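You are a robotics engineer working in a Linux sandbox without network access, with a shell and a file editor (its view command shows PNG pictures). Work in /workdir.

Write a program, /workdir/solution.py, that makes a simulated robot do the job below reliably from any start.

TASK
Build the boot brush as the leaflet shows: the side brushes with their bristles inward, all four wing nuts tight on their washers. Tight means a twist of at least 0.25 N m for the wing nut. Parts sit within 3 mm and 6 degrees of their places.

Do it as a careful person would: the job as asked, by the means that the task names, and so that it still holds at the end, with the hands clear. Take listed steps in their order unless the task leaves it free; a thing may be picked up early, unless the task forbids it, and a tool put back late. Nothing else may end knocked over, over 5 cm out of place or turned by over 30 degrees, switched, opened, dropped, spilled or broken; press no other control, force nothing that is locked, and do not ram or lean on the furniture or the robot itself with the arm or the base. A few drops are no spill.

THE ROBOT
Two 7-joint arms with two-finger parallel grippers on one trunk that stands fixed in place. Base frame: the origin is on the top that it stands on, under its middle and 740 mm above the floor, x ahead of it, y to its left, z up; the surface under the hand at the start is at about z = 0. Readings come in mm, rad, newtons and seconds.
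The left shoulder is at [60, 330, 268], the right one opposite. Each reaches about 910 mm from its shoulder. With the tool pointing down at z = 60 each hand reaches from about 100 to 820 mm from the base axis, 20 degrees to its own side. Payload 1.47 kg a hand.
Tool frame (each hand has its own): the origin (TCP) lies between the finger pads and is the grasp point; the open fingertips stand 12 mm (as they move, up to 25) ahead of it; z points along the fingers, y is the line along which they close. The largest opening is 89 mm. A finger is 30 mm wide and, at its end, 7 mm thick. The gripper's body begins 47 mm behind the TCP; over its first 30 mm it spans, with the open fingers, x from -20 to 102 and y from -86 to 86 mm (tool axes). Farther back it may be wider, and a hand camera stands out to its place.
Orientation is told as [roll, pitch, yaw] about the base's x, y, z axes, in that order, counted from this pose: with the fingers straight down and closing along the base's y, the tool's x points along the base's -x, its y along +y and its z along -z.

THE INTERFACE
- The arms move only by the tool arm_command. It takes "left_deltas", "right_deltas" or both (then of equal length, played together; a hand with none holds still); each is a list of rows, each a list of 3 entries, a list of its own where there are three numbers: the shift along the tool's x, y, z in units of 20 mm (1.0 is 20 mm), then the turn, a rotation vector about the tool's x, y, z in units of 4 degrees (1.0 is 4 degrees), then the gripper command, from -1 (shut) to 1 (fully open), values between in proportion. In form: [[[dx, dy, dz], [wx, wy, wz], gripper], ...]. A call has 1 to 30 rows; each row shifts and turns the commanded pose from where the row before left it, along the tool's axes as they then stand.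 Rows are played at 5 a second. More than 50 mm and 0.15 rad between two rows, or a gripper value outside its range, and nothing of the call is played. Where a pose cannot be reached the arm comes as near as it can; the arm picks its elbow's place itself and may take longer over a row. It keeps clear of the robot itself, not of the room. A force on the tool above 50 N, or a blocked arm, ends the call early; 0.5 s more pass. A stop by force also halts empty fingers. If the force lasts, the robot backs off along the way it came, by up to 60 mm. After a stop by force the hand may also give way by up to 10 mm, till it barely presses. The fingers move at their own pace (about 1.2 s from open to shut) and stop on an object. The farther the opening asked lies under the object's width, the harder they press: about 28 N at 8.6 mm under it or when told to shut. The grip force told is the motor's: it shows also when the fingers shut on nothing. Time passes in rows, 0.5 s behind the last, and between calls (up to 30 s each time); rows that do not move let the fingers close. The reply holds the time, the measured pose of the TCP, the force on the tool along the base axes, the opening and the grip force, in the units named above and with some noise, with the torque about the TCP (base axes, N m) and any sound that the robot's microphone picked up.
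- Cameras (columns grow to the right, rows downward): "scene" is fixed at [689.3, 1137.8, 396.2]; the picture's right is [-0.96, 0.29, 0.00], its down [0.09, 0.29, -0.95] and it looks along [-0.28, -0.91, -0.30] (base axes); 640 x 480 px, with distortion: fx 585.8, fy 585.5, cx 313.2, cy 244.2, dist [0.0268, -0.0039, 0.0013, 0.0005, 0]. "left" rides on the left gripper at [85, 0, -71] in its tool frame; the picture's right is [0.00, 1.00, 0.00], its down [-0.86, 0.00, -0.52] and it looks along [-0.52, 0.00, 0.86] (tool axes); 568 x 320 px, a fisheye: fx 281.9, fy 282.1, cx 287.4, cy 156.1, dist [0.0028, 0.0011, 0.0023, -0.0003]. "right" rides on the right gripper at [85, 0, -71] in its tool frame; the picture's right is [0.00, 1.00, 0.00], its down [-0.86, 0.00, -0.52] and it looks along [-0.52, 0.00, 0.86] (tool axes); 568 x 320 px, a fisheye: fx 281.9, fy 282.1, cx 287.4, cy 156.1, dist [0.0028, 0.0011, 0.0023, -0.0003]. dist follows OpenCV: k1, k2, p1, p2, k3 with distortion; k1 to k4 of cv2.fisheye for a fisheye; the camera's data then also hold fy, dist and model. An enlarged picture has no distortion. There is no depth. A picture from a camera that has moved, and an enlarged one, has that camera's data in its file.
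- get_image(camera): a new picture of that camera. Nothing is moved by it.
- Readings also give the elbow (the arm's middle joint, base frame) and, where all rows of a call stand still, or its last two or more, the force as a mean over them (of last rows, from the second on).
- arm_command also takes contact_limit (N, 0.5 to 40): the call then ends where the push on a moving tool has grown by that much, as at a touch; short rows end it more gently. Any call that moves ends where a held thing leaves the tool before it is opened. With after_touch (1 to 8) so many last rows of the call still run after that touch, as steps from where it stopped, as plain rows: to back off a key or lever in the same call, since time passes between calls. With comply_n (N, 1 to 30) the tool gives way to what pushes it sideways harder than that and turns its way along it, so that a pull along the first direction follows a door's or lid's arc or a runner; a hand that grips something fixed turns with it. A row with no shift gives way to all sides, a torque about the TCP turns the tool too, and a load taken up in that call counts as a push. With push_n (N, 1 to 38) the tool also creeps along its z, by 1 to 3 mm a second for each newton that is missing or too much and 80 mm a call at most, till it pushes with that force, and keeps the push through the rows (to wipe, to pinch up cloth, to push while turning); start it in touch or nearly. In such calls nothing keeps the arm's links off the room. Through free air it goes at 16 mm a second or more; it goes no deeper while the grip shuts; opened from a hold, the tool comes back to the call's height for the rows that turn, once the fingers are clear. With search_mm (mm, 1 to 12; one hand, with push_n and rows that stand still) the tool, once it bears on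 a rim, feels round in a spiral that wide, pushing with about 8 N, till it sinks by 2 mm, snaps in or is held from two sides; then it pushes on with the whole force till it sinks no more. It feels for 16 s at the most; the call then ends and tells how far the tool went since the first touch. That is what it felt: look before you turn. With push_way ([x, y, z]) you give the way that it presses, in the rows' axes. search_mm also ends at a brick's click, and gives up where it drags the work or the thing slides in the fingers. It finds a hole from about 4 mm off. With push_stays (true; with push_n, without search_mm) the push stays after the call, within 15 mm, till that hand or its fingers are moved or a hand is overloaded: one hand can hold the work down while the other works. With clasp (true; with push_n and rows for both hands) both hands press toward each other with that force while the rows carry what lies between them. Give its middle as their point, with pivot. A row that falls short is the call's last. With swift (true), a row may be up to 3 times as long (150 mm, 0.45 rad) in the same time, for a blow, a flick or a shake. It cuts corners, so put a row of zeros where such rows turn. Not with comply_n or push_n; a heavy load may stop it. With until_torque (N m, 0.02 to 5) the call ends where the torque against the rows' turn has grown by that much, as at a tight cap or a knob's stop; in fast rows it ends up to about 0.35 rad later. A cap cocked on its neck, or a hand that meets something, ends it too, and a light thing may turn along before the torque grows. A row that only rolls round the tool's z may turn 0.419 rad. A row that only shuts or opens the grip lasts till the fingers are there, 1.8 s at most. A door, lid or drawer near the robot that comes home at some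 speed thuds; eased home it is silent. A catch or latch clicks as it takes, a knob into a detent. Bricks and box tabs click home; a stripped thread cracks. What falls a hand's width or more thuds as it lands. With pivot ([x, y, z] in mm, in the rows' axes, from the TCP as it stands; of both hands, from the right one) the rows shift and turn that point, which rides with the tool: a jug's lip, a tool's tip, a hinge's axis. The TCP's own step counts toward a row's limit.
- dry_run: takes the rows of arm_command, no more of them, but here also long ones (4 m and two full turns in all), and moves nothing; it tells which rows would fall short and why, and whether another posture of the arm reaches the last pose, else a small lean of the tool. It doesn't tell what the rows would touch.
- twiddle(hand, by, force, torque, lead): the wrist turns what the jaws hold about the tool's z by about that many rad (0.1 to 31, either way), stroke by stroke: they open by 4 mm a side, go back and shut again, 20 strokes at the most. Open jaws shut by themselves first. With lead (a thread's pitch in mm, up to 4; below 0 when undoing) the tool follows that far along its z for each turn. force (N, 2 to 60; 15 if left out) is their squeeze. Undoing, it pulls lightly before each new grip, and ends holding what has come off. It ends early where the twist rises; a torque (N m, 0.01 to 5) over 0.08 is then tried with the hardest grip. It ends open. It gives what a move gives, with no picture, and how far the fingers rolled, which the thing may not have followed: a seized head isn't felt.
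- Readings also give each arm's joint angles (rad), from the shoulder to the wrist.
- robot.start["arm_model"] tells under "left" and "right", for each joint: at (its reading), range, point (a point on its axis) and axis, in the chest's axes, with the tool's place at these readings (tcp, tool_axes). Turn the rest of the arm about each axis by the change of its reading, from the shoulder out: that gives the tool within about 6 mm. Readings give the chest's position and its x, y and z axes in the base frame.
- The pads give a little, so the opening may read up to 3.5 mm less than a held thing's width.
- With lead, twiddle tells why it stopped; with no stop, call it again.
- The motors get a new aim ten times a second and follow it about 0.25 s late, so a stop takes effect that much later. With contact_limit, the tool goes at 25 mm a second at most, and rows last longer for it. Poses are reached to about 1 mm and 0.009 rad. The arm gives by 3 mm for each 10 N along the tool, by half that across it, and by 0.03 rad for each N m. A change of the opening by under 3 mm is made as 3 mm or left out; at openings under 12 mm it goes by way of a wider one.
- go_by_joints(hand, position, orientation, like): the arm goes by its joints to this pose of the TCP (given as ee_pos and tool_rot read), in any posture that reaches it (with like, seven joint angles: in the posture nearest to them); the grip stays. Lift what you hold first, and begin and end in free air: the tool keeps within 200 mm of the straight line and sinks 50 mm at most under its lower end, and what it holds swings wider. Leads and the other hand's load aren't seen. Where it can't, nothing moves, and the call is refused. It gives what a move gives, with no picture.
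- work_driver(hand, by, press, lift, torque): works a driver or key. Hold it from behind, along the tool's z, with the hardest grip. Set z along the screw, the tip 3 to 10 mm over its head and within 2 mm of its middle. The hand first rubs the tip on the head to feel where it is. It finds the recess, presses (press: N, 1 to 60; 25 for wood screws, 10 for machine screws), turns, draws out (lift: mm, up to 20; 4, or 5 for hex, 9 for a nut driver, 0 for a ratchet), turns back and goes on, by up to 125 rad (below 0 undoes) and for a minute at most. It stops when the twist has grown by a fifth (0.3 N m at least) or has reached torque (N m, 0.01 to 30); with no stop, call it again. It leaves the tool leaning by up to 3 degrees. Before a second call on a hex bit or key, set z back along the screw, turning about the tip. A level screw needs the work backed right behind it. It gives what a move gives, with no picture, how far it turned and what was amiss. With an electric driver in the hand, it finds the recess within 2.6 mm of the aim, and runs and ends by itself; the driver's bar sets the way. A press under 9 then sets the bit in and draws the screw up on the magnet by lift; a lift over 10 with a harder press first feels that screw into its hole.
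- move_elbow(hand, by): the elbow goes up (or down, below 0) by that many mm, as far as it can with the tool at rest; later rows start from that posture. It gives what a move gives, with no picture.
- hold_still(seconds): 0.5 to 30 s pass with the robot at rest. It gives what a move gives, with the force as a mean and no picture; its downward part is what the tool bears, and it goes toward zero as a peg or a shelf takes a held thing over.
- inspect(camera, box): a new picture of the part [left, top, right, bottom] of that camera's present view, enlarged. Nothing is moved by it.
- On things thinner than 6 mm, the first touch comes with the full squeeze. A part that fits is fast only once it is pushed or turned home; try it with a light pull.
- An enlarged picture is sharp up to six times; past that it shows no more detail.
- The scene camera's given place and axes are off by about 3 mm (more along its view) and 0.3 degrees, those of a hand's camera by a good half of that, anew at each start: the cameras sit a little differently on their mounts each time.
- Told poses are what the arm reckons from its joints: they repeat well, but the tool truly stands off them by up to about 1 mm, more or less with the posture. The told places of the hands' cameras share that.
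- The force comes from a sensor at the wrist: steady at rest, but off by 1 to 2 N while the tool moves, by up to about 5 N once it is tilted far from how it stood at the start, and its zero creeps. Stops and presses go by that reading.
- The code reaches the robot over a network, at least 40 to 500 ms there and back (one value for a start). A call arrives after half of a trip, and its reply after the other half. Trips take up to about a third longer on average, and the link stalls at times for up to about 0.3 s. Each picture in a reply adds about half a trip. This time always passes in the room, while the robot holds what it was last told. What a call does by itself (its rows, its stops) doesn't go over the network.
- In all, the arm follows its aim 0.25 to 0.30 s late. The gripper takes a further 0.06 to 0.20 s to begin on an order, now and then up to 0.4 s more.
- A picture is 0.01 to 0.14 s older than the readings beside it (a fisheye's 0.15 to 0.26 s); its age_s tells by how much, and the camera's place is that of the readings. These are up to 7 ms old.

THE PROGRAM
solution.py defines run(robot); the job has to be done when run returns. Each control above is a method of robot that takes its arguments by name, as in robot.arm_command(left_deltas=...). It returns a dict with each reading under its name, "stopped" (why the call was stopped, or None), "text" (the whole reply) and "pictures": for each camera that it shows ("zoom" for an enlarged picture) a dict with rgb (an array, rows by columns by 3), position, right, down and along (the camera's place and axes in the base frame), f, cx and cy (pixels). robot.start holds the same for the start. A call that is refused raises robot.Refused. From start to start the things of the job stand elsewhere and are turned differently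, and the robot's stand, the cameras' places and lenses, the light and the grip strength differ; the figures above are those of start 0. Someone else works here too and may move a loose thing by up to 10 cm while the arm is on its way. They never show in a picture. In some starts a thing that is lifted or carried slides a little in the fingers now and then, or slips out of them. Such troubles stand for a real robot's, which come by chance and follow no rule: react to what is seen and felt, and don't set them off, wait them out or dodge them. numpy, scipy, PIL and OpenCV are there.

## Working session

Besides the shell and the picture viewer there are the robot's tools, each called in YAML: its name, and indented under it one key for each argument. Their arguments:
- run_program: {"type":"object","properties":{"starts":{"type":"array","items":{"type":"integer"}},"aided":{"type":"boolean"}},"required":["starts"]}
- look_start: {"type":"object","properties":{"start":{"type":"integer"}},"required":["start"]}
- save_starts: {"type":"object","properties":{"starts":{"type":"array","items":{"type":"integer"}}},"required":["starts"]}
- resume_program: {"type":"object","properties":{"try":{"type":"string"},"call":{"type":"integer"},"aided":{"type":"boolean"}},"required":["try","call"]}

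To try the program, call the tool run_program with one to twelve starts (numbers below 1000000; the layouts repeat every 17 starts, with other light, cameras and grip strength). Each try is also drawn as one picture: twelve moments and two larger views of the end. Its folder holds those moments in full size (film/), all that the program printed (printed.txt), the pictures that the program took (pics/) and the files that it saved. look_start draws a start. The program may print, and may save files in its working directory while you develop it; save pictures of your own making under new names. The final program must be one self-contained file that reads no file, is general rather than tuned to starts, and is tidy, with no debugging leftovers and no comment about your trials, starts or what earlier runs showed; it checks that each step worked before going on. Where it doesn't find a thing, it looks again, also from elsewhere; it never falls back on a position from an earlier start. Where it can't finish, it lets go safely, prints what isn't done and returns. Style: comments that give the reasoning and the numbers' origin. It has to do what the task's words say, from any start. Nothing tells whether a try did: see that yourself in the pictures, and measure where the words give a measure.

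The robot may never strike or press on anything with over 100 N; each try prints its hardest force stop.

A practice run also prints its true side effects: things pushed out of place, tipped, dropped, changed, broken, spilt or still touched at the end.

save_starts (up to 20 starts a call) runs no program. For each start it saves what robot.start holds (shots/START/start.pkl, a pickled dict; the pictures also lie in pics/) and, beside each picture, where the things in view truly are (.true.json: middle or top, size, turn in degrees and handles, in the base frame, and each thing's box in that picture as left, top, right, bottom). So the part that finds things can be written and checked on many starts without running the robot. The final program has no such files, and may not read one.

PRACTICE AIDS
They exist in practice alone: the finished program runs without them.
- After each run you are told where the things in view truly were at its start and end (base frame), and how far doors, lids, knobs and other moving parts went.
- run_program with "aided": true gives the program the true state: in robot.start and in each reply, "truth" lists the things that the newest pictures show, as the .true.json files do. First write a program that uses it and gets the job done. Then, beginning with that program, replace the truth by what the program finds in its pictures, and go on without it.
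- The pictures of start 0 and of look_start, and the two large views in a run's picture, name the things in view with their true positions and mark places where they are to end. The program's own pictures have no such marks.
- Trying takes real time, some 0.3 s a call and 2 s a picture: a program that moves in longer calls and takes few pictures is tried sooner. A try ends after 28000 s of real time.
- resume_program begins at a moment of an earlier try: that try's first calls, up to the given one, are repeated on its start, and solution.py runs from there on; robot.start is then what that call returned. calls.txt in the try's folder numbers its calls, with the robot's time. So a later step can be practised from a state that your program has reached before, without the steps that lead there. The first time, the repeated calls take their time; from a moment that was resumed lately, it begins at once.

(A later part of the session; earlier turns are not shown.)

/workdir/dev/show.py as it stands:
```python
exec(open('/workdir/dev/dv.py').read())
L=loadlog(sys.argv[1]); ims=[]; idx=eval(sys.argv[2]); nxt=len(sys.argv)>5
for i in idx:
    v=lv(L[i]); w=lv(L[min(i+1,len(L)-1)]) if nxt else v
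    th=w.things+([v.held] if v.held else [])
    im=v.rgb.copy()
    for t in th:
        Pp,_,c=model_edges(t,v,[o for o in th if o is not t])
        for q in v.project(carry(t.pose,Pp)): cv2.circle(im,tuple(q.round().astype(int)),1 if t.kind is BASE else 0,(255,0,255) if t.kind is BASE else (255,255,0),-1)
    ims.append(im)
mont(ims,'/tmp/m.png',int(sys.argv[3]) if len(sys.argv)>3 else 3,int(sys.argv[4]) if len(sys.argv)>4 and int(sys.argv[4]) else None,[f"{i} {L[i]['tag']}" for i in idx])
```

run_program:
  starts: [28,29,31,36,38,40,43,44]

```text
start 28: the program ran to its end; ended at 1868 s after 1060 calls; force stops 0; side effects: none; picture: runs/027_start28/film.png
truly, at the start (base frame, mm): boot brush base middle [394.0, 241.0, 66.0], turned -136.0 degrees; sole brush middle [517.0, 392.0, 22.0], turned -144.0 degrees; mud scraper middle [554.0, 466.0, 20.0], turned -140.0 degrees; side brush middle [634.0, 219.0, 25.0], turned 48.0 degrees; sole brush middle [196.0, 142.0, 22.0], turned -132.0 degrees; mud scraper middle [146.0, 100.0, 20.0], turned -137.0 degrees; side brush middle [388.0, -27.0, 25.0], turned 39.0 degrees; green spacer middle [597.0, 321.0, 18.0], turned -153.0 degrees; thick washer middle [542.0, 575.0, 4.0], turned -141.0 degrees; green spacer middle [643.0, 387.0, 18.0], turned -143.0 degrees; thick washer middle [461.0, 517.0, 4.0], turned -127.0 degrees; green spacer middle [321.0, 35.0, 18.0], turned -132.0 degrees; thick washer middle [122.0, 217.0, 4.0], turned -124.0 degrees; green spacer middle [282.0, -12.0, 18.0], turned -106.0 degrees; thick washer middle [128.0, 0.0, 4.0], turned -138.0 degrees; wing nut middle [728.0, 366.0, 11.0], turned -134.0 degrees
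truly, at the end (base frame, mm): boot brush base middle [394.0, 241.0, 66.0], turned -136.0 degrees; sole brush middle [369.0, 215.0, 44.0], turned -135.0 degrees; mud scraper middle [323.0, 170.0, 42.0], turned -135.0 degrees; side brush middle [340.0, 296.0, 83.0], turned -136.0 degrees; sole brush middle [420.0, 266.0, 44.0], turned -136.0 degrees; mud scraper middle [466.0, 312.0, 42.0], turned -135.0 degrees; side brush middle [449.0, 186.0, 83.0], turned 44.0 degrees; green spacer middle [261.0, 240.0, 40.0], turned 163.0 degrees; thick washer middle [262.0, 241.0, 112.0], turned 158.0 degrees; green spacer middle [391.0, 109.0, 40.0], turned 175.0 degrees; thick washer middle [527.0, 241.0, 112.0], turned 173.0 degrees; green spacer middle [526.0, 241.0, 40.0], turned -125.0 degrees; thick washer middle [397.0, 373.0, 112.0], turned -36.0 degrees; green spacer middle [398.0, 373.0, 40.0], turned 6.0 degrees; thick washer middle [391.0, 109.0, 112.0], turned -124.0 degrees; wing nut middle [262.0, 240.0, 127.0], turned -88.0 degrees
undo torque [-0.62, -0.41]
The boot brush is built and its wing nuts are tight.

start 29: the program ran to its end; ended at 644 s after 419 calls; force stops 0; side effects: none; picture: runs/027_start29/film.png
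truly, at the start (base frame, mm): boot brush base middle [395.0, 249.0, 66.0], turned -139.0 degrees; sole brush middle [507.0, 423.0, 22.0], turned -130.0 degrees; mud scraper middle [586.0, 449.0, 20.0], turned -136.0 degrees; side brush middle [690.0, 314.0, 25.0], turned 45.0 degrees; sole brush middle [194.0, 167.0, 22.0], turned -139.0 degrees; mud scraper middle [184.0, 62.0, 20.0], turned -137.0 degrees; side brush middle [372.0, -86.0, 25.0], turned 72.0 degrees; green spacer middle [595.0, 202.0, 18.0], turned -101.0 degrees; thick washer middle [494.0, 554.0, 4.0], turned -116.0 degrees; green spacer middle [607.0, 341.0, 18.0], turned -115.0 degrees; thick washer middle [625.0, 509.0, 4.0], turned -146.0 degrees; green spacer middle [284.0, 73.0, 18.0], turned -162.0 degrees; thick washer middle [70.0, 165.0, 4.0], turned -105.0 degrees; green spacer middle [319.0, 42.0, 18.0], turned -107.0 degrees; thick washer middle [102.0, 20.0, 4.0], turned -138.0 degrees; wing nut middle [691.0, 467.0, 11.0], turned -145.0 degrees
truly, at the end (base frame, mm): boot brush base middle [395.0, 249.0, 66.0], turned -139.0 degrees; sole brush middle [368.0, 225.0, 44.0], turned -139.0 degrees; mud scraper middle [320.0, 183.0, 42.0], turned -139.0 degrees; side brush middle [690.0, 314.0, 25.0], turned 45.0 degrees; sole brush middle [423.0, 273.0, 44.0], turned -139.0 degrees; mud scraper middle [471.0, 314.0, 42.0], turned -139.0 degrees; side brush middle [345.0, 308.0, 83.0], turned -139.0 degrees; green spacer middle [527.0, 241.0, 40.0], turned -161.0 degrees; thick washer middle [494.0, 554.0, 4.0], turned -116.0 degrees; green spacer middle [383.0, 117.0, 40.0], turned -167.0 degrees; thick washer middle [625.0, 509.0, 4.0], turned -146.0 degrees; green spacer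 middle [262.0, 256.0, 40.0], turned -160.0 degrees; thick washer middle [70.0, 165.0, 4.0], turned -105.0 degrees; green spacer middle [407.0, 381.0, 40.0], turned -29.0 degrees; thick washer middle [102.0, 20.0, 4.0], turned -138.0 degrees; wing nut middle [691.0, 467.0, 11.0], turned -145.0 degrees
Trying again: no side brush is in sight and in reach.
Trying again: no side brush is in sight and in reach.
Trying again: no side brush is in sight and in reach.
Trying again: no side brush is in sight and in reach.
Trying again: no side brush is in sight and in reach.
Trying again: no side brush is in sight and in reach.
Trying again: no side brush is in sight and in reach.
Trying again: no side brush is in sight and in reach.
Stopped: no side brush is in sight and in reach.
Not done: 1 x side brush to fit, 4 x washer to fit, 4 x wing nut to fit, 4 x wing nut to tighten.

start 31: the program ran to its end; ended at 949 s after 1799 calls; force stops 0; side effects: none; picture: runs/027_start31/film.png
truly, at the start (base frame, mm): boot brush base middle [383.0, 257.0, 66.0], turned -136.0 degrees; sole brush middle [464.0, 461.0, 22.0], turned -136.0 degrees; mud scraper middle [562.0, 461.0, 20.0], turned -129.0 degrees; side brush middle [679.0, 314.0, 25.0], turned 45.0 degrees; sole brush middle [204.0, 167.0, 22.0], turned -144.0 degrees; mud scraper middle [178.0, 76.0, 20.0], turned -132.0 degrees; side brush middle [382.0, 10.0, 25.0], turned 43.0 degrees; green spacer middle [552.0, 376.0, 18.0], turned -130.0 degrees; thick washer middle [507.0, 602.0, 4.0], turned -150.0 degrees; green spacer middle [613.0, 336.0, 18.0], turned -118.0 degrees; thick washer middle [600.0, 520.0, 4.0], turned -108.0 degrees; green spacer middle [257.0, 74.0, 18.0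], turned -121.0 degrees; thick washer middle [41.0, 123.0, 4.0], turned -128.0 degrees; green spacer middle [284.0, 107.0, 18.0], turned -123.0 degrees; thick washer middle [285.0, 28.0, 4.0], turned -144.0 degrees; wing nut middle [721.0, 450.0, 11.0], turned -143.0 degrees
truly, at the end (base frame, mm): boot brush base middle [383.0, 257.0, 66.0], turned -136.0 degrees; sole brush middle [409.0, 282.0, 44.0], turned 43.0 degrees; mud scraper middle [311.0, 187.0, 42.0], turned -136.0 degrees; side brush middle [437.0, 201.0, 83.0], turned 44.0 degrees; sole brush middle [357.0, 232.0, 44.0], turned -136.0 degrees; mud scraper middle [455.0, 326.0, 42.0], turned -136.0 degrees; side brush middle [329.0, 312.0, 83.0], turned -136.0 degrees; green spacer middle [378.0, 124.0, 40.0], turned -180.0 degrees; thick washer middle [388.0, 389.0, 112.0], turned -151.0 degrees; green spacer middle [388.0, 389.0, 40.0], turned -35.0 degrees; thick washer middle [378.0, 125.0, 112.0], turned -154.0 degrees; green spacer middle [515.0, 256.0, 40.0], turned -123.0 degrees; thick washer middle [41.0, 123.0, 4.0], turned -128.0 degrees; green spacer middle [251.0, 257.0, 40.0], turned -116.0 degrees; thick washer middle [251.0, 257.0, 112.0], turned -115.0 degrees; wing nut middle [721.0, 450.0, 11.0], turned -143.0 degrees
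Trying again: the arm stopped in row 5 (left hand): the held thing left the tool; the commanded pose is now the measured one.
Trying again: the fingers did not close on the spacer.
Trying again: no washer is in sight and in reach.
Trying again: no washer is in sight and in reach.
Trying again: no washer is in sight and in reach.
Trying again: no washer is in sight and in reach.
Trying again: no washer is in sight and in reach.
Trying again: no washer is in sight and in reach.
Trying again: no washer is in sight and in reach.
Trying again: no washer is in sight and in reach.
Stopped: no washer is in sight and in reach.
Not done: 1 x washer to fit, 4 x wing nut to fit, 4 x wing nut to tighten.

start 36: the program ran to its end; ended at 2093 s after 1096 calls; force stops 0; side effects: none; picture: runs/027_start36/film.png
truly, at the start (base frame, mm): boot brush base middle [386.0, 257.0, 66.0], turned -142.0 degrees; sole brush middle [507.0, 426.0, 22.0], turned -133.0 degrees; mud scraper middle [573.0, 465.0, 20.0], turned -133.0 degrees; side brush middle [717.0, 356.0, 25.0], turned 43.0 degrees; sole brush middle [242.0, 111.0, 22.0], turned -143.0 degrees; mud scraper middle [160.0, 83.0, 20.0], turned -132.0 degrees; side brush middle [332.0, -87.0, 25.0], turned 41.0 degrees; green spacer middle [562.0, 184.0, 18.0], turned -131.0 degrees; thick washer middle [460.0, 540.0, 4.0], turned -100.0 degrees; green spacer middle [622.0, 347.0, 18.0], turned -156.0 degrees; thick washer middle [584.0, 537.0, 4.0], turned -102.0 degrees; green spacer middle [434.0, 45.0, 18.0], turned -137.0 degrees; thick washer middle [55.0, 90.0, 4.0], turned -164.0 degrees; green spacer middle [282.0, -36.0, 18.0], turned -123.0 degrees; thick washer middle [149.0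, 172.0, 4.0], turned -162.0 degrees; wing nut middle [669.0, 485.0, 11.0], turned -133.0 degrees
truly, at the end (base frame, mm): boot brush base middle [386.0, 257.0, 66.0], turned -142.0 degrees; sole brush middle [358.0, 235.0, 44.0], turned -142.0 degrees; mud scraper middle [464.0, 319.0, 42.0], turned -142.0 degrees; side brush middle [435.0, 196.0, 83.0], turned 38.0 degrees; sole brush middle [415.0, 279.0, 44.0], turned -142.0 degrees; mud scraper middle [308.0, 195.0, 42.0], turned -142.0 degrees; side brush middle [339.0, 318.0, 83.0], turned -142.0 degrees; green spacer middle [518.0, 244.0, 40.0], turned -163.0 degrees; thick washer middle [404.0, 388.0, 112.0], turned -119.0 degrees; green spacer middle [403.0, 388.0, 40.0], turned -97.0 degrees; thick washer middle [369.0, 126.0, 112.0], turned -143.0 degrees; green spacer middle [369.0, 126.0, 40.0], turned -164.0 degrees; thick washer middle [254.0, 270.0, 112.0], turned -83.0 degrees; green spacer middle [255.0, 271.0, 40.0], turned -118.0 degrees; thick washer middle [518.0, 243.0, 112.0], turned -140.0 degrees; wing nut middle [404.0, 388.0, 127.0], turned -79.0 degrees
Trying again: the arm stopped in row 6 (left hand): the held thing left the tool; the commanded pose is now the measured one.
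Trying again: the arm stopped in row 5 (left hand): the held thing left the tool; the commanded pose is now the measured one.
undo torque [-0.41, -0.41]
The boot brush is built and its wing nuts are tight.

start 38: the program ran to its end; ended at 1882 s after 1085 calls; force stops 0; side effects: none; picture: runs/027_start38/film.png
truly, at the start (base frame, mm): boot brush base middle [383.0, 227.0, 66.0], turned -134.0 degrees; sole brush middle [471.0, 430.0, 22.0], turned -114.0 degrees; mud scraper middle [568.0, 449.0, 20.0], turned -134.0 degrees; side brush middle [731.0, 261.0, 25.0], turned 19.0 degrees; sole brush middle [238.0, 114.0, 22.0], turned -136.0 degrees; mud scraper middle [186.0, 64.0, 20.0], turned -132.0 degrees; side brush middle [357.0, -43.0, 25.0], turned 39.0 degrees; green spacer middle [592.0, 271.0, 18.0], turned -159.0 degrees; thick washer middle [575.0, 580.0, 4.0], turned -113.0 degrees; green spacer middle [648.0, 389.0, 18.0], turned -152.0 degrees; thick washer middle [645.0, 515.0, 4.0], turned -160.0 degrees; green spacer middle [313.0, 47.0, 18.0], turned -132.0 degrees; thick washer middle [137.0, 219.0, 4.0], turned -129.0 degrees; green spacer middle [257.0, -6.0, 18.0], turned -135.0 degrees; thick washer middle [92.0, 64.0, 4.0], turned -107.0 degrees; wing nut middle [654.0, 462.0, 11.0], turned -120.0 degrees
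truly, at the end (base frame, mm): boot brush base middle [383.0, 227.0, 66.0], turned -134.0 degrees; sole brush middle [408.0, 253.0, 44.0], turned -134.0 degrees; mud scraper middle [314.0, 155.0, 42.0], turned -135.0 degrees; side brush middle [438.0, 173.0, 83.0], turned 46.0 degrees; sole brush middle [358.0, 201.0, 44.0], turned -134.0 degrees; mud scraper middle [453.0, 298.0, 42.0], turned -134.0 degrees; side brush middle [327.0, 282.0, 83.0], turned -134.0 degrees; green spacer middle [515.0, 231.0, 40.0], turned 171.0 degrees; thick washer middle [383.0, 95.0, 112.0], turned -174.0 degrees; green spacer middle [382.0, 94.0, 40.0], turned 178.0 degrees; thick washer middle [250.0, 224.0, 112.0], turned -158.0 degrees; green spacer middle [251.0, 224.0, 40.0], turned -125.0 degrees; thick washer middle [383.0, 360.0, 112.0], turned -41.0 degrees; green spacer middle [383.0, 360.0, 40.0], turned -18.0 degrees; thick washer middle [516.0, 230.0, 112.0], turned -47.0 degrees; wing nut middle [382.0, 95.0, 127.0], turned -127.0 degrees
Trying again: the fingers did not close on the spacer.
undo torque [-0.42, -0.42]
The boot brush is built and its wing nuts are tight.

start 40: the program ran to its end; ended at 1786 s after 1051 calls; force stops 0; side effects: none; picture: runs/027_start40/film.png
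truly, at the start (base frame, mm): boot brush base middle [373.0, 255.0, 66.0], turned -131.0 degrees; sole brush middle [504.0, 412.0, 22.0], turned -140.0 degrees; mud scraper middle [541.0, 484.0, 20.0], turned -137.0 degrees; side brush middle [734.0, 287.0, 25.0], turned 37.0 degrees; sole brush middle [237.0, 111.0, 22.0], turned -130.0 degrees; mud scraper middle [156.0, 90.0, 20.0], turned -135.0 degrees; side brush middle [375.0, -28.0, 25.0], turned 52.0 degrees; green spacer middle [559.0, 221.0, 18.0], turned -119.0 degrees; thick washer middle [463.0, 580.0, 4.0], turned -148.0 degrees; green spacer middle [626.0, 301.0, 18.0], turned -145.0 degrees; thick washer middle [531.0, 558.0, 4.0], turned -118.0 degrees; green spacer middle [341.0, 43.0, 18.0], turned -140.0 degrees; thick washer middle [45.0, 121.0, 4.0], turned -112.0 degrees; green spacer middle [299.0, 23.0, 18.0], turned -127.0 degrees; thick washer middle [157.0, -34.0, 4.0], turned -130.0 degrees; wing nut middle [657.0, 439.0, 11.0], turned -150.0 degrees
truly, at the end (base frame, mm): boot brush base middle [371.0, 255.0, 66.0], turned -130.0 degrees; sole brush middle [349.0, 227.0, 44.0], turned -130.0 degrees; mud scraper middle [307.0, 178.0, 42.0], turned -130.0 degrees; side brush middle [430.0, 204.0, 83.0], turned 50.0 degrees; sole brush middle [395.0, 282.0, 44.0], turned -131.0 degrees; mud scraper middle [437.0, 331.0, 42.0], turned -130.0 degrees; side brush middle [312.0, 305.0, 83.0], turned -130.0 degrees; green spacer middle [503.0, 267.0, 40.0], turned -144.0 degrees; thick washer middle [239.0, 243.0, 112.0], turned 156.0 degrees; green spacer middle [380.0, 123.0, 40.0], turned -178.0 degrees; thick washer middle [504.0, 267.0, 112.0], turned -47.0 degrees; green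 spacer middle [240.0, 242.0, 40.0], turned -133.0 degrees; thick washer middle [362.0, 387.0, 112.0], turned -37.0 degrees; green spacer middle [363.0, 387.0, 40.0], turned -67.0 degrees; thick washer middle [380.0, 122.0, 112.0], turned -139.0 degrees; wing nut middle [380.0, 123.0, 127.0], turned -123.0 degrees
Trying again: the arm stopped in row 3 (left hand): the held thing left the tool; the commanded pose is now the measured one.
undo torque [-0.28, -0.42]
The boot brush is built and its wing nuts are tight.

start 43: the program ran to its end; ended at 1282 s after 1401 calls; force stops 0; side effects: none; picture: runs/027_start43/film.png
truly, at the start (base frame, mm): boot brush base middle [393.0, 238.0, 66.0], turned -134.0 degrees; sole brush middle [507.0, 414.0, 22.0], turned -129.0 degrees; mud scraper middle [583.0, 442.0, 20.0], turned -131.0 degrees; side brush middle [733.0, 289.0, 25.0], turned 50.0 degrees; sole brush middle [182.0, 194.0, 22.0], turned -136.0 degrees; mud scraper middle [142.0, 120.0, 20.0], turned -138.0 degrees; side brush middle [322.0, -53.0, 25.0], turned 45.0 degrees; green spacer middle [615.0, 300.0, 18.0], turned -110.0 degrees; thick washer middle [620.0, 555.0, 4.0], turned -103.0 degrees; green spacer middle [653.0, 345.0, 18.0], turned -132.0 degrees; thick washer middle [513.0, 506.0, 4.0], turned -136.0 degrees; green spacer middle [302.0, 77.0, 18.0], turned -136.0 degrees; thick washer middle [25.0, 166.0, 4.0], turned -143.0 degrees; green spacer middle [232.0, 58.0, 18.0], turned -109.0 degrees; thick washer middle [74.0, 48.0, 4.0], turned -136.0 degrees; wing nut middle [651.0, 470.0, 11.0], turned -127.0 degrees
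truly, at the end (base frame, mm): boot brush base middle [393.0, 238.0, 66.0], turned -134.0 degrees; sole brush middle [368.0, 212.0, 44.0], turned -134.0 degrees; mud scraper middle [323.0, 166.0, 42.0], turned -134.0 degrees; side brush middle [338.0, 292.0, 83.0], turned -134.0 degrees; sole brush middle [418.0, 264.0, 44.0], turned -134.0 degrees; mud scraper middle [463.0, 310.0, 42.0], turned -134.0 degrees; side brush middle [449.0, 185.0, 83.0], turned 46.0 degrees; green spacer middle [392.0, 106.0, 40.0], turned -139.0 degrees; thick washer middle [392.0, 106.0, 112.0], turned -147.0 degrees; green spacer middle [525.0, 242.0, 40.0], turned -170.0 degrees; thick washer middle [261.0, 234.0, 112.0], turned -176.0 degrees; green spacer middle [394.0, 370.0, 40.0], turned -46.0 degrees; thick washer middle [25.0, 166.0, 4.0], turned -143.0 degrees; green spacer middle [261.0, 235.0, 40.0], turned -98.0 degrees; thick washer middle [526.0, 242.0, 112.0], turned -166.0 degrees; wing nut middle [651.0, 470.0, 11.0], turned -127.0 degrees
Trying again: the fingers did not close on the side brush.
Trying again: no washer is in sight and in reach.
Trying again: no washer is in sight and in reach.
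Trying again: no washer is in sight and in reach.
Trying again: no washer is in sight and in reach.
Trying again: no washer is in sight and in reach.
Trying again: no washer is in sight and in reach.
Trying again: no washer is in sight and in reach.
Trying again: no washer is in sight and in reach.
Stopped: no washer is in sight and in reach.
Not done: 1 x washer to fit, 4 x wing nut to fit, 4 x wing nut to tighten.

start 44: the program ran to its end; ended at 1963 s after 1157 calls; force stops 0; side effects: none; picture: runs/027_start44/film.png
truly, at the start (base frame, mm): boot brush base middle [382.0, 253.0, 66.0], turned -126.0 degrees; sole brush middle [526.0, 401.0, 22.0], turned -130.0 degrees; mud scraper middle [578.0, 445.0, 20.0], turned -135.0 degrees; side brush middle [743.0, 303.0, 25.0], turned 57.0 degrees; sole brush middle [241.0, 117.0, 22.0], turned -137.0 degrees; mud scraper middle [139.0, 102.0, 20.0], turned -133.0 degrees; side brush middle [322.0, -53.0, 25.0], turned 45.0 degrees; green spacer middle [617.0, 313.0, 18.0], turned -126.0 degrees; thick washer middle [482.0, 549.0, 4.0], turned -142.0 degrees; green spacer middle [627.0, 219.0, 18.0], turned -127.0 degrees; thick washer middle [582.0, 535.0, 4.0], turned -112.0 degrees; green spacer middle [335.0, 41.0, 18.0], turned -120.0 degrees; thick washer middle [35.0, 149.0, 4.0], turned -97.0 degrees; green spacer middle [307.0, 9.0, 18.0], turned -136.0 degrees; thick washer middle [236.0, 34.0, 4.0], turned -126.0 degrees; wing nut middle [716.0, 385.0, 11.0], turned -145.0 degrees
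truly, at the end (base frame, mm): boot brush base middle [381.0, 253.0, 66.0], turned -126.0 degrees; sole brush middle [402.0, 283.0, 44.0], turned -127.0 degrees; mud scraper middle [322.0, 173.0, 42.0], turned -126.0 degrees; side brush middle [443.0, 207.0, 83.0], turned 53.0 degrees; sole brush middle [360.0, 225.0, 44.0], turned -127.0 degrees; mud scraper middle [440.0, 334.0, 42.0], turned 53.0 degrees; side brush middle [318.0, 300.0, 83.0], turned -127.0 degrees; green spacer middle [398.0, 122.0, 40.0], turned -147.0 degrees; thick washer middle [250.0, 232.0, 112.0], turned 165.0 degrees; green spacer middle [512.0, 275.0, 40.0], turned -139.0 degrees; thick washer middle [399.0, 122.0, 112.0], turned -178.0 degrees; green spacer middle [363.0, 384.0, 40.0], turned 22.0 degrees; thick washer middle [363.0, 385.0, 112.0], turned -34.0 degrees; green spacer middle [250.0, 232.0, 40.0], turned -127.0 degrees; thick washer middle [512.0, 275.0, 112.0], turned -89.0 degrees; wing nut middle [363.0, 385.0, 127.0], turned -80.0 degrees
Trying again: the arm stopped in row 5 (left hand): the held thing left the tool; the commanded pose is now the measured one.
Trying again: the fingers met something on their way down.
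Trying again: the fingers met something on their way down.
Trying again: the fingers met something on their way down.
Trying again: the fingers met something on their way down.
Trying again: the fingers met something on their way down.
Trying again: the wing nut is not seen in the hand as it was taken.
Trying again: the fingers did not close on the wing nut.
Stopped: the fingers did not close on the wing nut.
Not done: 1 x wing nut to fit, 1 x wing nut to tighten.
```

```bash
cd /workdir; grep -h "survey" runs/027_start29/trace.txt | cut -c1-700; grep -n "=====\|PRINT\|dry" runs/027_start29/trace.txt | cut -c1-190 | sed -n 8,14p; echo; for s in 31 43; do awk '/===== washer/{n++} n==3' runs/027_start$s/trace.txt | grep "dry" | head -80 | sed -E 's/.*\(row [0-9]+: ([^;]*);.*/\1/' | sort | uniq -c; done;  awk '/===== washer/{n++} n==3' runs/027_start43/trace.txt | grep "dry" | head -6 | cut -c1-170
```

```text
[38 77s] survey [('was', 493, 554, 0.79), ('sid', 699, 303, 0.68), ('was', 623, 509, 0.96), ('sol', 506, 423, 0.82), ('scr', 584, 450, 0.9), ('spa', 593, 203, 0.93), ('spa', 606, 341, 0.93), ('win', 689, 468, 0.78), ('win', 665, 382, 0.76), ('sid', 385, -90, 0.94), ('sol', 193, 168, 0.72), ('scr', 182, 63, 0.74), ('spa', 318, 43, 0.86), ('spa', 282, 74, 0.84), ('win', 179, -76, 0.77), ('win', 235, -37, 0.74), ('was', 99, 21, 0.97), ('was', 67, 166, 0.89)]
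178:[285 444s] ===== spacer pick [282.  73.  49.] wind 173 tilt -0 worth 10.0 g [ 0.   0.  49.3] seat [-95.  92.] wind 151 worth 1.3
205:[321 496s] ===== side brush pick [ 364. -110.   37.] wind 128 tilt -0 worth 10.0 g [-25.    14.5   37.16] seat [ 0. 92.] wind 222 worth 10.0
237:[356 555s] PRINT Trying again: no side brush is in sight and in reach.
240:[363 565s] PRINT Trying again: no side brush is in sight and in reach.
243:[370 574s] PRINT Trying again: no side brush is in sight and in reach.
246:[377 583s] PRINT Trying again: no side brush is in sight and in reach.
249:[384 592s] PRINT Trying again: no side brush is in sight and in reach.

     80 the arm would meet the other arm
     41 the arm would meet the other arm
     39 the arm would meet the robot's body
[556 877s]    dry: left hand would fall short: row 18, 19, 20, 21, 22, 23, 24, 25, 26, 27, 28 (row 18: the arm would meet the other arm; short by 20.0 mm and 0.052 rad; 
[558 877s]    dry: left hand would fall short: row 18, 19, 20, 21, 22, 23, 24, 25, 26, 27, 28 (row 18: the arm would meet the other arm; short by 10.0 mm and 0.017 rad; 
[560 877s]    dry: left hand would fall short: row 18, 19, 20, 21, 22, 23, 24, 25, 26, 27, 28 (row 18: the arm would meet the other arm; short by 29.0 mm and 0.087 rad; 
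[562 877s]    dry: left hand would fall short: row 19, 20, 21, 22, 23, 24, 25, 26, 27, 28 (row 19: the arm would meet the other arm; short by 34.0 mm and 0.052 rad; anot
[564 877s]    dry: left hand would fall short: row 18, 19, 20, 21, 22, 23, 24, 25, 26, 27, 28 (row 18: the arm would meet the other arm; short by 34.0 mm and 0.105 rad; 
[566 877s]    dry: left hand would fall short: row 23, 24, 25, 26, 27, 28, 29, 30 (row 23: the arm would meet the other arm; short by 6.0 mm and 0.035 rad; another postu
```

```bash
cd /workdir; awk '/===== wing/{n++} n>=4' runs/027_start44/trace.txt | grep -v "hold\|stop:" | cut -c1-215 | head -60
```

```text
[895 1456s] ===== wing nut pick [203. -33.  28.] wind 295 tilt -0 worth 7.7 g [ 0.   0.  27.8] seat [-95.  92.] wind 325 worth 5.9
[900 1472s]   sink [60.9  4. ] False at [203.9 -31.6  56.4] e [ 0.47 -0.09  0.5 ] [-0.    0.06  0.08] F [ 0.5  0.  -0.1] T [-0.01  0.06 -0.01] op 30.4
[903 1476s]   settled [ 0.19 -0.22 -0.4 ] [-0.    0.06  0.08]
[904 1478s]   sink [29.1  4. ] False at [203.5 -31.8  27.2] e [ 0.03 -0.13  1.22] [-0.11 -0.13  0.2 ] F [ 0.3  0.  -0.4] T [-0.02  0.04 -0.02] op 30.4
[906 1480s]   fit in_hand #83 wing nut [0.53 0.17 0.  ] [ 0.  0. -0.] 0.96 [0.94 0.82]
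[907 1482s]   taken [-0.37  0.17 27.3 ] at [203.5 -31.1  87.9] e [ 0.51 -0.64  0.52] [-0.11 -0.13  0.2 ] F [ 0.3 -0.1 -0.7] T [ 0.01  0.04 -0.01] op 17.9 J [-0.36 -0.67  1.54  2.46  0.89  0.93  1.3 ]
[909 1487s]   fit in_hand #84 wing nut [-0.06  0.12 -0.  ] [ 0.   -0.   -0.32] 0.98 [0.92 0.87]
[909 1487s]   fit sight #84 base [-0.72 -0.34  0.  ] [0.   0.   0.01] 0.99 [0.22 0.73]
[909 1487s]   fit sight #84 stud [ 0.01 -0.23  0.  ] [ 0.  0. -0.] 0.97 [1.   0.16]
[913 1493s]   settled [-0.18 -0.14 -0.1 ] [-0.29  0.   -0.06]
[914 1494s]   ease from
[921 1504s]   ease 7.1 True
[922 1506s]   sink [0.4 8. ] False at [251.1 230.2 152.9] e [0.   0.52 0.84] [-0.17 -0.03 -0.11] F [ 1.  -0.2 -0.7] T [-0.05 -0.01  0.  ] op 17.9
[923 1507s]   sink [4.1 3.  0.8] True at [251.7 230.  151.2] e [0. 0. 0.] [ 0. -0. -0.] F [ 2.  -0.3 -1.4] T [-0.02  0.    0.  ] op 17.9
[926 1513s]   turn 281 45 at [251.7 230.4 149.9] e [-0.12  0.39 -0.87] [ 0.12 -0.17  0.29] F [ 2.6 -1.2  2.1] T [ 0.01 -0.03  0.02] op 17.9
[930 1520s]   regrip at [251.8 230.5 149.7] e [-0.22 -0.55  0.18] [-0.    0.11  0.2 ] F [ 0.3  0.5 -0.6] T [-0.03  0.06 -0.02] op 17.9
[931 1523s]   turn 180 45 at [251.6 230.3 149. ] e [-0.34 -0.17  0.26] [ 0.   -0.06  0.36] F [ 3.1 -1.5 -0.4] T [-0.1  -0.04  0.03] op 17.9
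[935 1530s]   regrip at [251.9 230.5 149.6] e [-0.27 -0.24  0.26] [ 0.   -0.11  0.03] F [ 0.8 -1.9 -0.2] T [-0.05  0.06 -0.02] op 17.9
[936 1533s]   turn 180 45 at [251.3 230.4 148.9] e [-0.3   0.17  0.33] [ 0.23 -0.11  0.21] F [ 2.5 -1.3  1.5] T [-0.07  0.01  0.02] op 17.9
[940 1540s]   regrip at [251.7 230.5 148.5] e [ 0.02 -0.23  1.02] [ 0.   -0.11  0.06] F [ 0.4 -0.8 -0.5] T [-0.05  0.02 -0.02] op 17.9
[941 1543s]   turn 180 45 at [252.4 230.9 147.9] e [-1.3   0.14  0.99] [ 0.12 -0.29  0.24] F [ 7.5  0.4 -0.1] T [-0.08 -0.16  0.03] op 16.6
[945 1550s]   regrip at [251.8 230.5 148.8] e [-0.82 -0.57  0.66] [-0.23 -0.23  0.32] F [ 1.  -2.6 -0.4] T [-0.02  0.04 -0.01] op 16.6
[946 1553s]   turn 180 45 at [251.6 230.5 148.1] e [-0.3  -0.65  0.74] [0.29 0.   0.46] F [ 2.7 -5.5  1.2] T [-0.11 -0.06  0.02] op 16.6
[950 1561s]   regrip at [251.8 230.5 147.9] e [-0.4  -0.9   1.37] [ 0.   -0.23  0.14] F [ 1.  -3.1 -0.3] T [-0.05 -0.01 -0.02] op 16.6
[951 1564s]   turn 180 45 at [251.8 230.5 147.1] e [-0.43 -1.03  1.55] [ 0.4  -0.   -0.08] F [ 2.3 -5.8  0.2] T [-0.04 -0.05  0.03] op 16.6
[955 1572s]   regrip at [251.5 230.1 147. ] e [-1.26 -0.86  1.89] [ 0.   -0.23  0.  ] F [ 1.  -2.8 -0.1] T [-0.02  0.05  0.  ] op 16.6
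[956 1574s]   turn 180 45 at [251.7 230.8 146.3] e [-0.86 -0.9   1.96] [ 0.46 -0.23  0.25] F [ 7.3 -8.5 -0.4] T [-0.09 -0.04  0.03] op 16.6
[960 1582s]   regrip at [251.9 230.6 146.9] e [-0.75 -1.15  1.89] [-0.11 -0.    0.04] F [ 1.2 -2.8 -0.4] T [-0.04  0.06 -0.01] op 16.6
[961 1585s]   turn 180 45 at [251.3 230.5 146.2] e [-0.41 -1.28  1.96] [0.4  0.   0.15] F [  4.8 -12.3  -0.5] T [-0.2   0.11  0.02] op 16.6
[965 1592s]   regrip at [252.  230.3 146.4] e [-0.8  -1.41  2.15] [-0.   -0.11 -0.  ] F [ 0.2 -2.9 -0.6] T [-0.07 -0.03 -0.01] op 16.6
[966 1595s]   turn 180 45 at [251.  231.1 145.5] e [-0.83 -1.17  2.43] [ 0.63 -0.23  0.17] F [ 9.2 -8.8 -0.3] T [-0.19 -0.15  0.02] op 16.6
[970 1603s]   regrip at [251.4 230.7 144.8] e [-1.25 -1.78  3.08] [0.17 0.   0.07] F [ 0.7 -1.  -0.5] T [-0.01  0.08 -0.01] op 16.6
[971 1609s]   turn 180 45 at [250.1 231.7 144. ] e [-0.49 -0.79  3.26] [ 0.52 -0.29  0.09] F [ 9.  -8.3 -0.5] T [-0.18  0.    0.03] op 16.6
[975 1617s]   regrip at [250.1 231.6 144.4] e [-0.99 -1.82  2.44] [ 0.23 -0.06  0.11] F [ 0.4  0.5 -0.2] T [ 0.04  0.07 -0.01] op 16.6
[977 1625s]   turn 180 44 at [251.1 232.  143.8] e [-1.15 -0.76  2.41] [ 0.29 -0.11  0.31] F [ 5.6 -6.6 -0.6] T [-0.22 -0.1   0.03] op 16.6
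[981 1633s]   regrip at [251.5 232.  143.6] e [ 0.72 -0.98  2.06] [-0.17 -0.11  0.22] F [ 0.4  0.1 -0.3] T [-0.08  0.02 -0.01] op 16.6
[982 1638s]   turn 180 81 at [250.3 231.1 143.3] e [0. 0. 0.] [-0. -0.  0.] F [ 0.1 -0.3 -0.2] T [ 0.02  0.05 -0.19] op 16.6
[983 1640s]   turn 4 78 at [250.4 231.2 143.3] e [-0.14 -0.04 -0.  ] [-0.11 -0.   -1.31] F [ 0.5 -0.2 -0.4] T [0.05 0.04 0.35] op 16.6
[985 1642s]   turn 2 76 at [250.4 231.2 143.3] e [-0.14 -0.05 -0.  ] [-0.22  0.11 -1.02] F [ 0.2 -0.6 -0.4] T [0.16 0.   0.35] op 17.3
[987 1645s]   turn 2 74 at [250.4 231.3 143.3] e [-0.21  0.01 -0.  ] [-0.05 -0.   -1.3 ] F [ 0.9 -0.2 -0.5] T [0.13 0.15 0.45] op 17.3
[989 1647s]   turn 2 72 at [250.4 231.3 143.3] e [-0.2   0.01 -0.  ] [-0.11  0.11 -1.23] F [ 0.7 -0.2 -0.4] T [-0.08  0.12  0.5 ] op 17.3
[991 1650s]   turn 2 70 at [250.5 231.3 143.3] e [-0.27 -0.07 -0.  ] [-0.11  0.11 -1.34] F [ 0.8  0.2 -0.1] T [-0.19  0.2   0.42] op 17.3
[993 1652s]   turn 2 69 at [250.5 231.4 143.3] e [-0.34  0.01 -0.  ] [-0.22  0.11 -1.51] F [ 0.7 -0.4 -0.6] T [0.04 0.04 0.6 ] op 17.3
[995 1655s]   turn 2 67 at [250.6 231.4 143.3] e [-0.41 -0.06 -0.  ] [-0.22  0.23 -1.85] F [ 0.8 -0.2 -0.6] T [-0.07  0.1   0.65] op 17.6
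[1000 1661s]   fit seen_at #85 base [-0.9   0.12  0.  ] [-0.    0.   -0.42] 0.94 [0.32 0.49]
[1000 1661s]   fit on_seat #85 wing nut [ 0.33 -0.07  0.07] [-0.    0.    7.14] 0.90 [0. 0.]
[1000 1661s]   fit on_seat #85 wing nut [ 0.27 -0.16  0.03] [ -0.     0.   -12.43] 0.88 [0. 0.]
[1000 1661s]   fit on_seat #85 wing nut [-0.06 -0.19  0.57] [-0.    0.   10.97] 0.52 [0. 0.]
[1000 1661s]   fit on_seat #85 wing nut [-0.21 -0.12  0.47] [ 0.   0.  -6.5] 0.50 [0.07 0.  ]
[1000 1661s]   fit on_seat #85 wing nut [-0.01 -0.01  0.61] [-0.    0.   -0.68] 0.38 [0.02 0.59]
[1000 1661s]   fit on_seat #85 wing nut [ 0.06 -0.16  0.41] [-0.   -0.    2.04] 0.40 [0.01 0.59]
[1000 1661s]   fit on_seat #85 wing nut [-0.09 -0.1   0.35] [-0.   -0.    7.71] 0.48 [0.12 0.  ]
[1000 1661s]   fit on_seat #85 wing nut [ 0.04 -0.07  0.54] [ 0.    0.   -9.18] 0.47 [0. 0.]
[1000 1661s]   fit on_seat #85 wing nut [-0.16  0.07  0.58] [0.   0.   3.68] 0.60 [0. 1.]
[1000 1661s]   fit on_seat #85 wing nut [-0.49  0.11 -4.17] [-0.    0.    7.11] 0.89 [0. 0.]
[1000 1661s]   fit on_seat #85 wing nut [-0.43  0.27 -4.24] [ -0.     0.   -12.48] 0.88 [0. 0.]
[1000 1661s]   fit on_seat #85 wing nut [-0.49  0.52 -3.49] [-0.    0.   10.51] 0.51 [0.09 0.  ]
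[1000 1661s]   fit on_seat #85 wing nut [-0.33  0.68 -3.69] [-0.    0.   -7.17] 0.49 [0.08 0.01]
[1000 1661s]   fit on_seat #85 wing nut [ 0.05  0.82 -3.55] [-0.    0.   -0.92] 0.38 [0.02 0.6 ]
[1000 1661s]   fit on_seat #85 wing nut [ 0.43  0.6  -3.75] [-0.    0.    0.06] 0.39 [0.01 0.63]
```

```bash
cd /workdir; awk '/===== wing/{n++} n>=4' runs/027_start44/trace.txt | grep -v "hold\|stop:\|on_seat\|turn\|regrip" | cut -c1-170 | sed -n 15,34p; python3 dev/show.py 027_start44 '[84,85,86,87,88,89]' 3 420
```

```text
[1000 1661s]   fit seen_at #85 base [-0.9   0.12  0.  ] [-0.    0.   -0.42] 0.94 [0.32 0.49]
[1000 1661s]   seen_at wing nut [ 0.33 -0.07  0.07] [-0.    0.    7.14]
[1003 1661s] ===== wing nut pick [133. -15.  28.] wind 257 tilt 0 worth 7.9 g [ 0.   0.  27.8] seat [-95. -92.] wind 325 worth 5.8
[1008 1680s]   sink [60.9  4. ] False at [134.5 -15.6  56. ] e [1.1  1.09 0.9 ] [ 0.11 -0.   -0.5 ] F [ 0.6 -0.2 -0.2] T [ 0.01  0.08 -0.01] op 30.4
[1011 1684s]   settled [0.59 0.39 0.3 ] [0.11 0.   0.01]
[1012 1686s]   sink [29.1  4. ] True at [133.9 -15.7  31.7] e [0. 0. 0.] [-0.  0. -0.] F [0.3 0.8 1.1] T [0.   0.06 0.  ] op 30.4
[1012 1686s] PRINT Trying again: the fingers met something on their way down.
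[1019 1698s]   fit find_base #87 base [ 2.48 -1.07  0.  ] [-0.   -0.    1.61] 0.89 [0.29 0.58]
[1019 1698s]   base [380.82 254.31] 53.6
[1022 1698s] ===== wing nut pick [133. -15.  28.] wind 257 tilt 0 worth 1.9 g [ 0.   0.  27.8] seat [-95. -92.] wind 325 worth 5.8
[1027 1715s]   sink [60.9  4. ] False at [133.8 -14.3  55.9] e [ 0.39 -0.21  1.  ] [-0.06 -0.    0.13] F [ 0.8  0.3 -0.1] T [-0.05  0.11 -0.01] op 30.1
[1030 1718s]   settled [ 0.49 -0.11  0.  ] [-0.06 -0.    0.01]
[1031 1721s]   sink [29.1  4. ] True at [133.2 -14.3  31.4] e [-0.  0.  0.] [ 0.  0. -0.] F [0.2 0.  0.5] T [ 0.    0.04 -0.01] op 30.1
[1031 1721s] PRINT Trying again: the fingers met something on their way down.
[1038 1732s]   fit find_base #89 base [2.18 2.42 0.  ] [-0.   -0.    2.04] 0.89 [0.29 0.54]
[1038 1732s]   base [380.49 253.96] 53.6
[1041 1732s] ===== wing nut pick [133. -15.  28.] wind 77 tilt -0 worth -0.2 g [ 0.   0.  27.8] seat [-95. -92.] wind 325 worth 5.8
[1046 1752s]   sink [60.9  4. ] False at [133.2 -14.8  56.3] e [ 0.21 -0.3   0.6 ] [-0.11  0.11  0.09] F [0.4 0.  0.2] T [ 0.    0.05 -0.01] op 30.7
[1049 1755s]   settled [ 0.11 -0.4   0.5 ] [-0.11  0.11  0.09]
[1050 1758s]   sink [29.1  4. ] True at [133.5 -14.7  31.2] e [0. 0. 0.] [-0.  0.  0.] F [0.3 0.2 0.6] T [ 0.03  0.05 -0.01] op 30.7
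```

View /tmp/m.png

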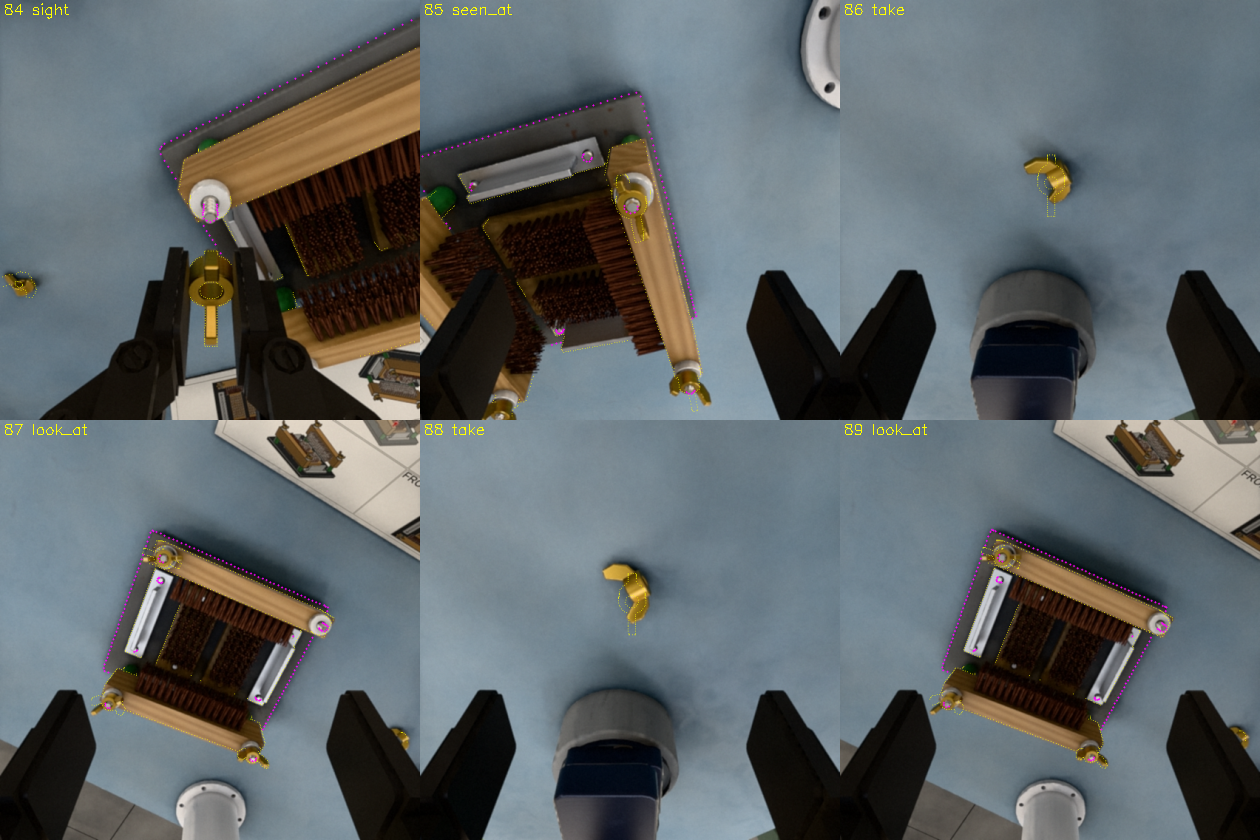

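```bash
cd /workdir; grep -h "survey" runs/027_start44/trace.txt | grep -o "('win[^)]*)"; for s in 44 36 40 31; do echo == $s; grep -B9 "PRINT Trying again: the arm" runs/027_start$s/trace.txt | grep "=====\|taken\|stop:" | cut -c1-150; done; grep "===== w" runs/027_start44/trace.txt | cut -c1-130 | head -9; for s in 31 38 43; do grep -B7 "did not close" runs/027_start$s/trace.txt | grep "=====\|sink" | cut -c1-150; done
```

```text
('win', 717, 385, 0.73)
('win', 677, 426, 0.8)
('win', 204, -32, 0.71)
('win', 154, -31, 0.64)
== 44
[864 1402s] ===== wing nut pick [154. -31.  28.] wind 115 tilt -0 worth 8.4 g [ 0.   0.  27.8] seat [-95.  92.] wind 325 worth 5.9
[876 1428s]    stop: stopped in row 5 (left hand): the held thing left the tool; the comman []
== 36
[414 756s] ===== washer pick [55. 90. 28.] wind 181 tilt -0 worth 10.0 g [ 0.    0.   27.75] seat [-95. -92.] wind 177 worth 10.0
[426 786s]    stop: stopped in row 6 (left hand): the held thing left the tool; the comman []
[697 1283s] ===== wing nut pick [229. -69.  28.] wind 135 tilt 0 worth 10.0 g [ 0.   0.  27.8] seat [ 95. -92.] wind 325 worth 6.8
[709 1311s]    stop: stopped in row 5 (left hand): the held thing left the tool; the comman []
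== 40
[394 639s] ===== washer pick [531. 560.  28.] wind 184 tilt -0 worth 10.0 g [ 0.    0.   27.75] seat [-95.  92.] wind 180 worth 10.0
[406 667s]   taken [-1.26  0.02 27.5 ] at [530.3 558.8  87.5] e [ 0.16 -0.42  0.25] [-0.19  0.28  0.  ] F [ 0.5  0.3 -0.4] T [-0.03  0.07  0.01] op 23
[407 668s]    stop: stopped in row 3 (left hand): the held thing left the tool; the comman []
== 31
[42 75s] ===== sole brush pick [464. 462.  47.] wind 115 tilt 0 worth 10.0 g [ 0.   0.  47.3] seat [-36.   0.] wind 152 worth 10.0
[52 96s]   taken [ 0.45  0.32 47.6 ] at [462.5 461.8 107.7] e [ 0.09  0.35 -0.4 ] [ 0.   -0.11  0.07] F [-0.3 -0.4 -0.9] T [ 0.08 -0.04  0.  ] op 46.7
[53 97s]    stop: stopped in row 5 (left hand): the held thing left the tool; the comman ['heard: thud']
[421 726s] ===== washer pick [582. 536.  28.] wind 173 tilt -0 worth 10.0 g [ 0.    0.   27.75] seat [-95. -92.] wind 175 worth 10
[455 785s] ===== washer pick [481. 549.  28.] wind 183 tilt -0 worth 10.0 g [ 0.    0.   27.75] seat [-95.  92.] wind 186 worth 10
[489 841s] ===== washer pick [235.  35.  28.] wind 179 tilt -0 worth 10.0 g [ 0.    0.   27.75] seat [ 95. -92.] wind 166 worth 10
[617 898s] ===== washer pick [ 36. 149.  31.] wind 263 tilt -25 worth 6.0 g [-1.67  0.   30.72] seat [95. 92.] wind 209 worth 10.0
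[651 987s] ===== wing nut pick [676. 426.  28.] wind 204 tilt -0 worth 10.0 g [ 0.   0.  27.8] seat [ 95. -92.] wind 325 worth 6.9
[756 1191s] ===== wing nut pick [716. 384.  28.] wind 212 tilt 0 worth 10.0 g [ 0.   0.  27.8] seat [95. 92.] wind 325 worth 6.5
[864 1402s] ===== wing nut pick [154. -31.  28.] wind 115 tilt -0 worth 8.4 g [ 0.   0.  27.8] seat [-95.  92.] wind 325 worth 5.9
[895 1456s] ===== wing nut pick [203. -33.  28.] wind 295 tilt -0 worth 7.7 g [ 0.   0.  27.8] seat [-95.  92.] wind 325 worth 5.9
[1003 1661s] ===== wing nut pick [133. -15.  28.] wind 257 tilt 0 worth 7.9 g [ 0.   0.  27.8] seat [-95. -92.] wind 325 worth 5.8
[238 364s] ===== spacer pick [258.  74.  49.] wind 134 tilt -0 worth 10.0 g [ 0.   0.  49.3] seat [95. 92.] wind 214 worth 2.7
[243 377s]   sink [68.3  4. ] False at [258.6  72.8  71.3] e [ 1.16 -1.41 -0.3 ] [ 0.17 -0.12 -0.44] F [-0.1  0.   0. ] T [ 0.02 -0.01 -0.02] op 31.6
[247 382s]   sink [21.7  4. ] False at [257.3  73.9  49.7] e [ 1.41 -1.18 -0.9 ] [ 0.37 -0.03 -0.05] F [-0.2  0.1  0.1] T [ 0.01 -0.02 -0.02] op 31.6
[179 298s] ===== spacer pick [313.  46.  49.] wind 181 tilt 0 worth 10.0 g [ 0.   0.  49.3] seat [-95. -92.] wind 172 worth 2.7
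[184 314s]   sink [68.3  4. ] False at [312.9  47.2  70.7] e [-0.15 -0.21  0.3 ] [-0.23 -0.17 -0.01] F [ 0.1 -0.4 -0.3] T [0.07 0.   0.01] op 31.9
[188 319s]   sink [21.7  4. ] False at [313.4  47.2  50. ] e [-0.08 -0.38 -0.49] [-0.21 -0.01  0.12] F [-0.1 -0.3 -0.4] T [ 0.06 -0.02  0.01] op 31.9
[319 524s] ===== side brush pick [717. 269.  37.] wind 56 tilt 0 worth 9.5 g [-25.    14.5   37.16] seat [ 0. 92.] wind 229 worth 10.0
[325 542s]   sink [42.2  4. ] False at [717.2 271.1  83.3] e [-1.07  0.69  1.7 ] [ 0.   -0.11  0.28] F [-0.7  0.4  0.2] T [-0.06 -0.11 -0.01] op 66.9
[329 548s]   sink [47.8  4. ] False at [716.8 269.7  36.6] e [-0.87  0.85  1.96] [0.12 0.09 0.32] F [-1.   0.7  0. ] T [-0.11 -0.15 -0.01] op 66.9
```

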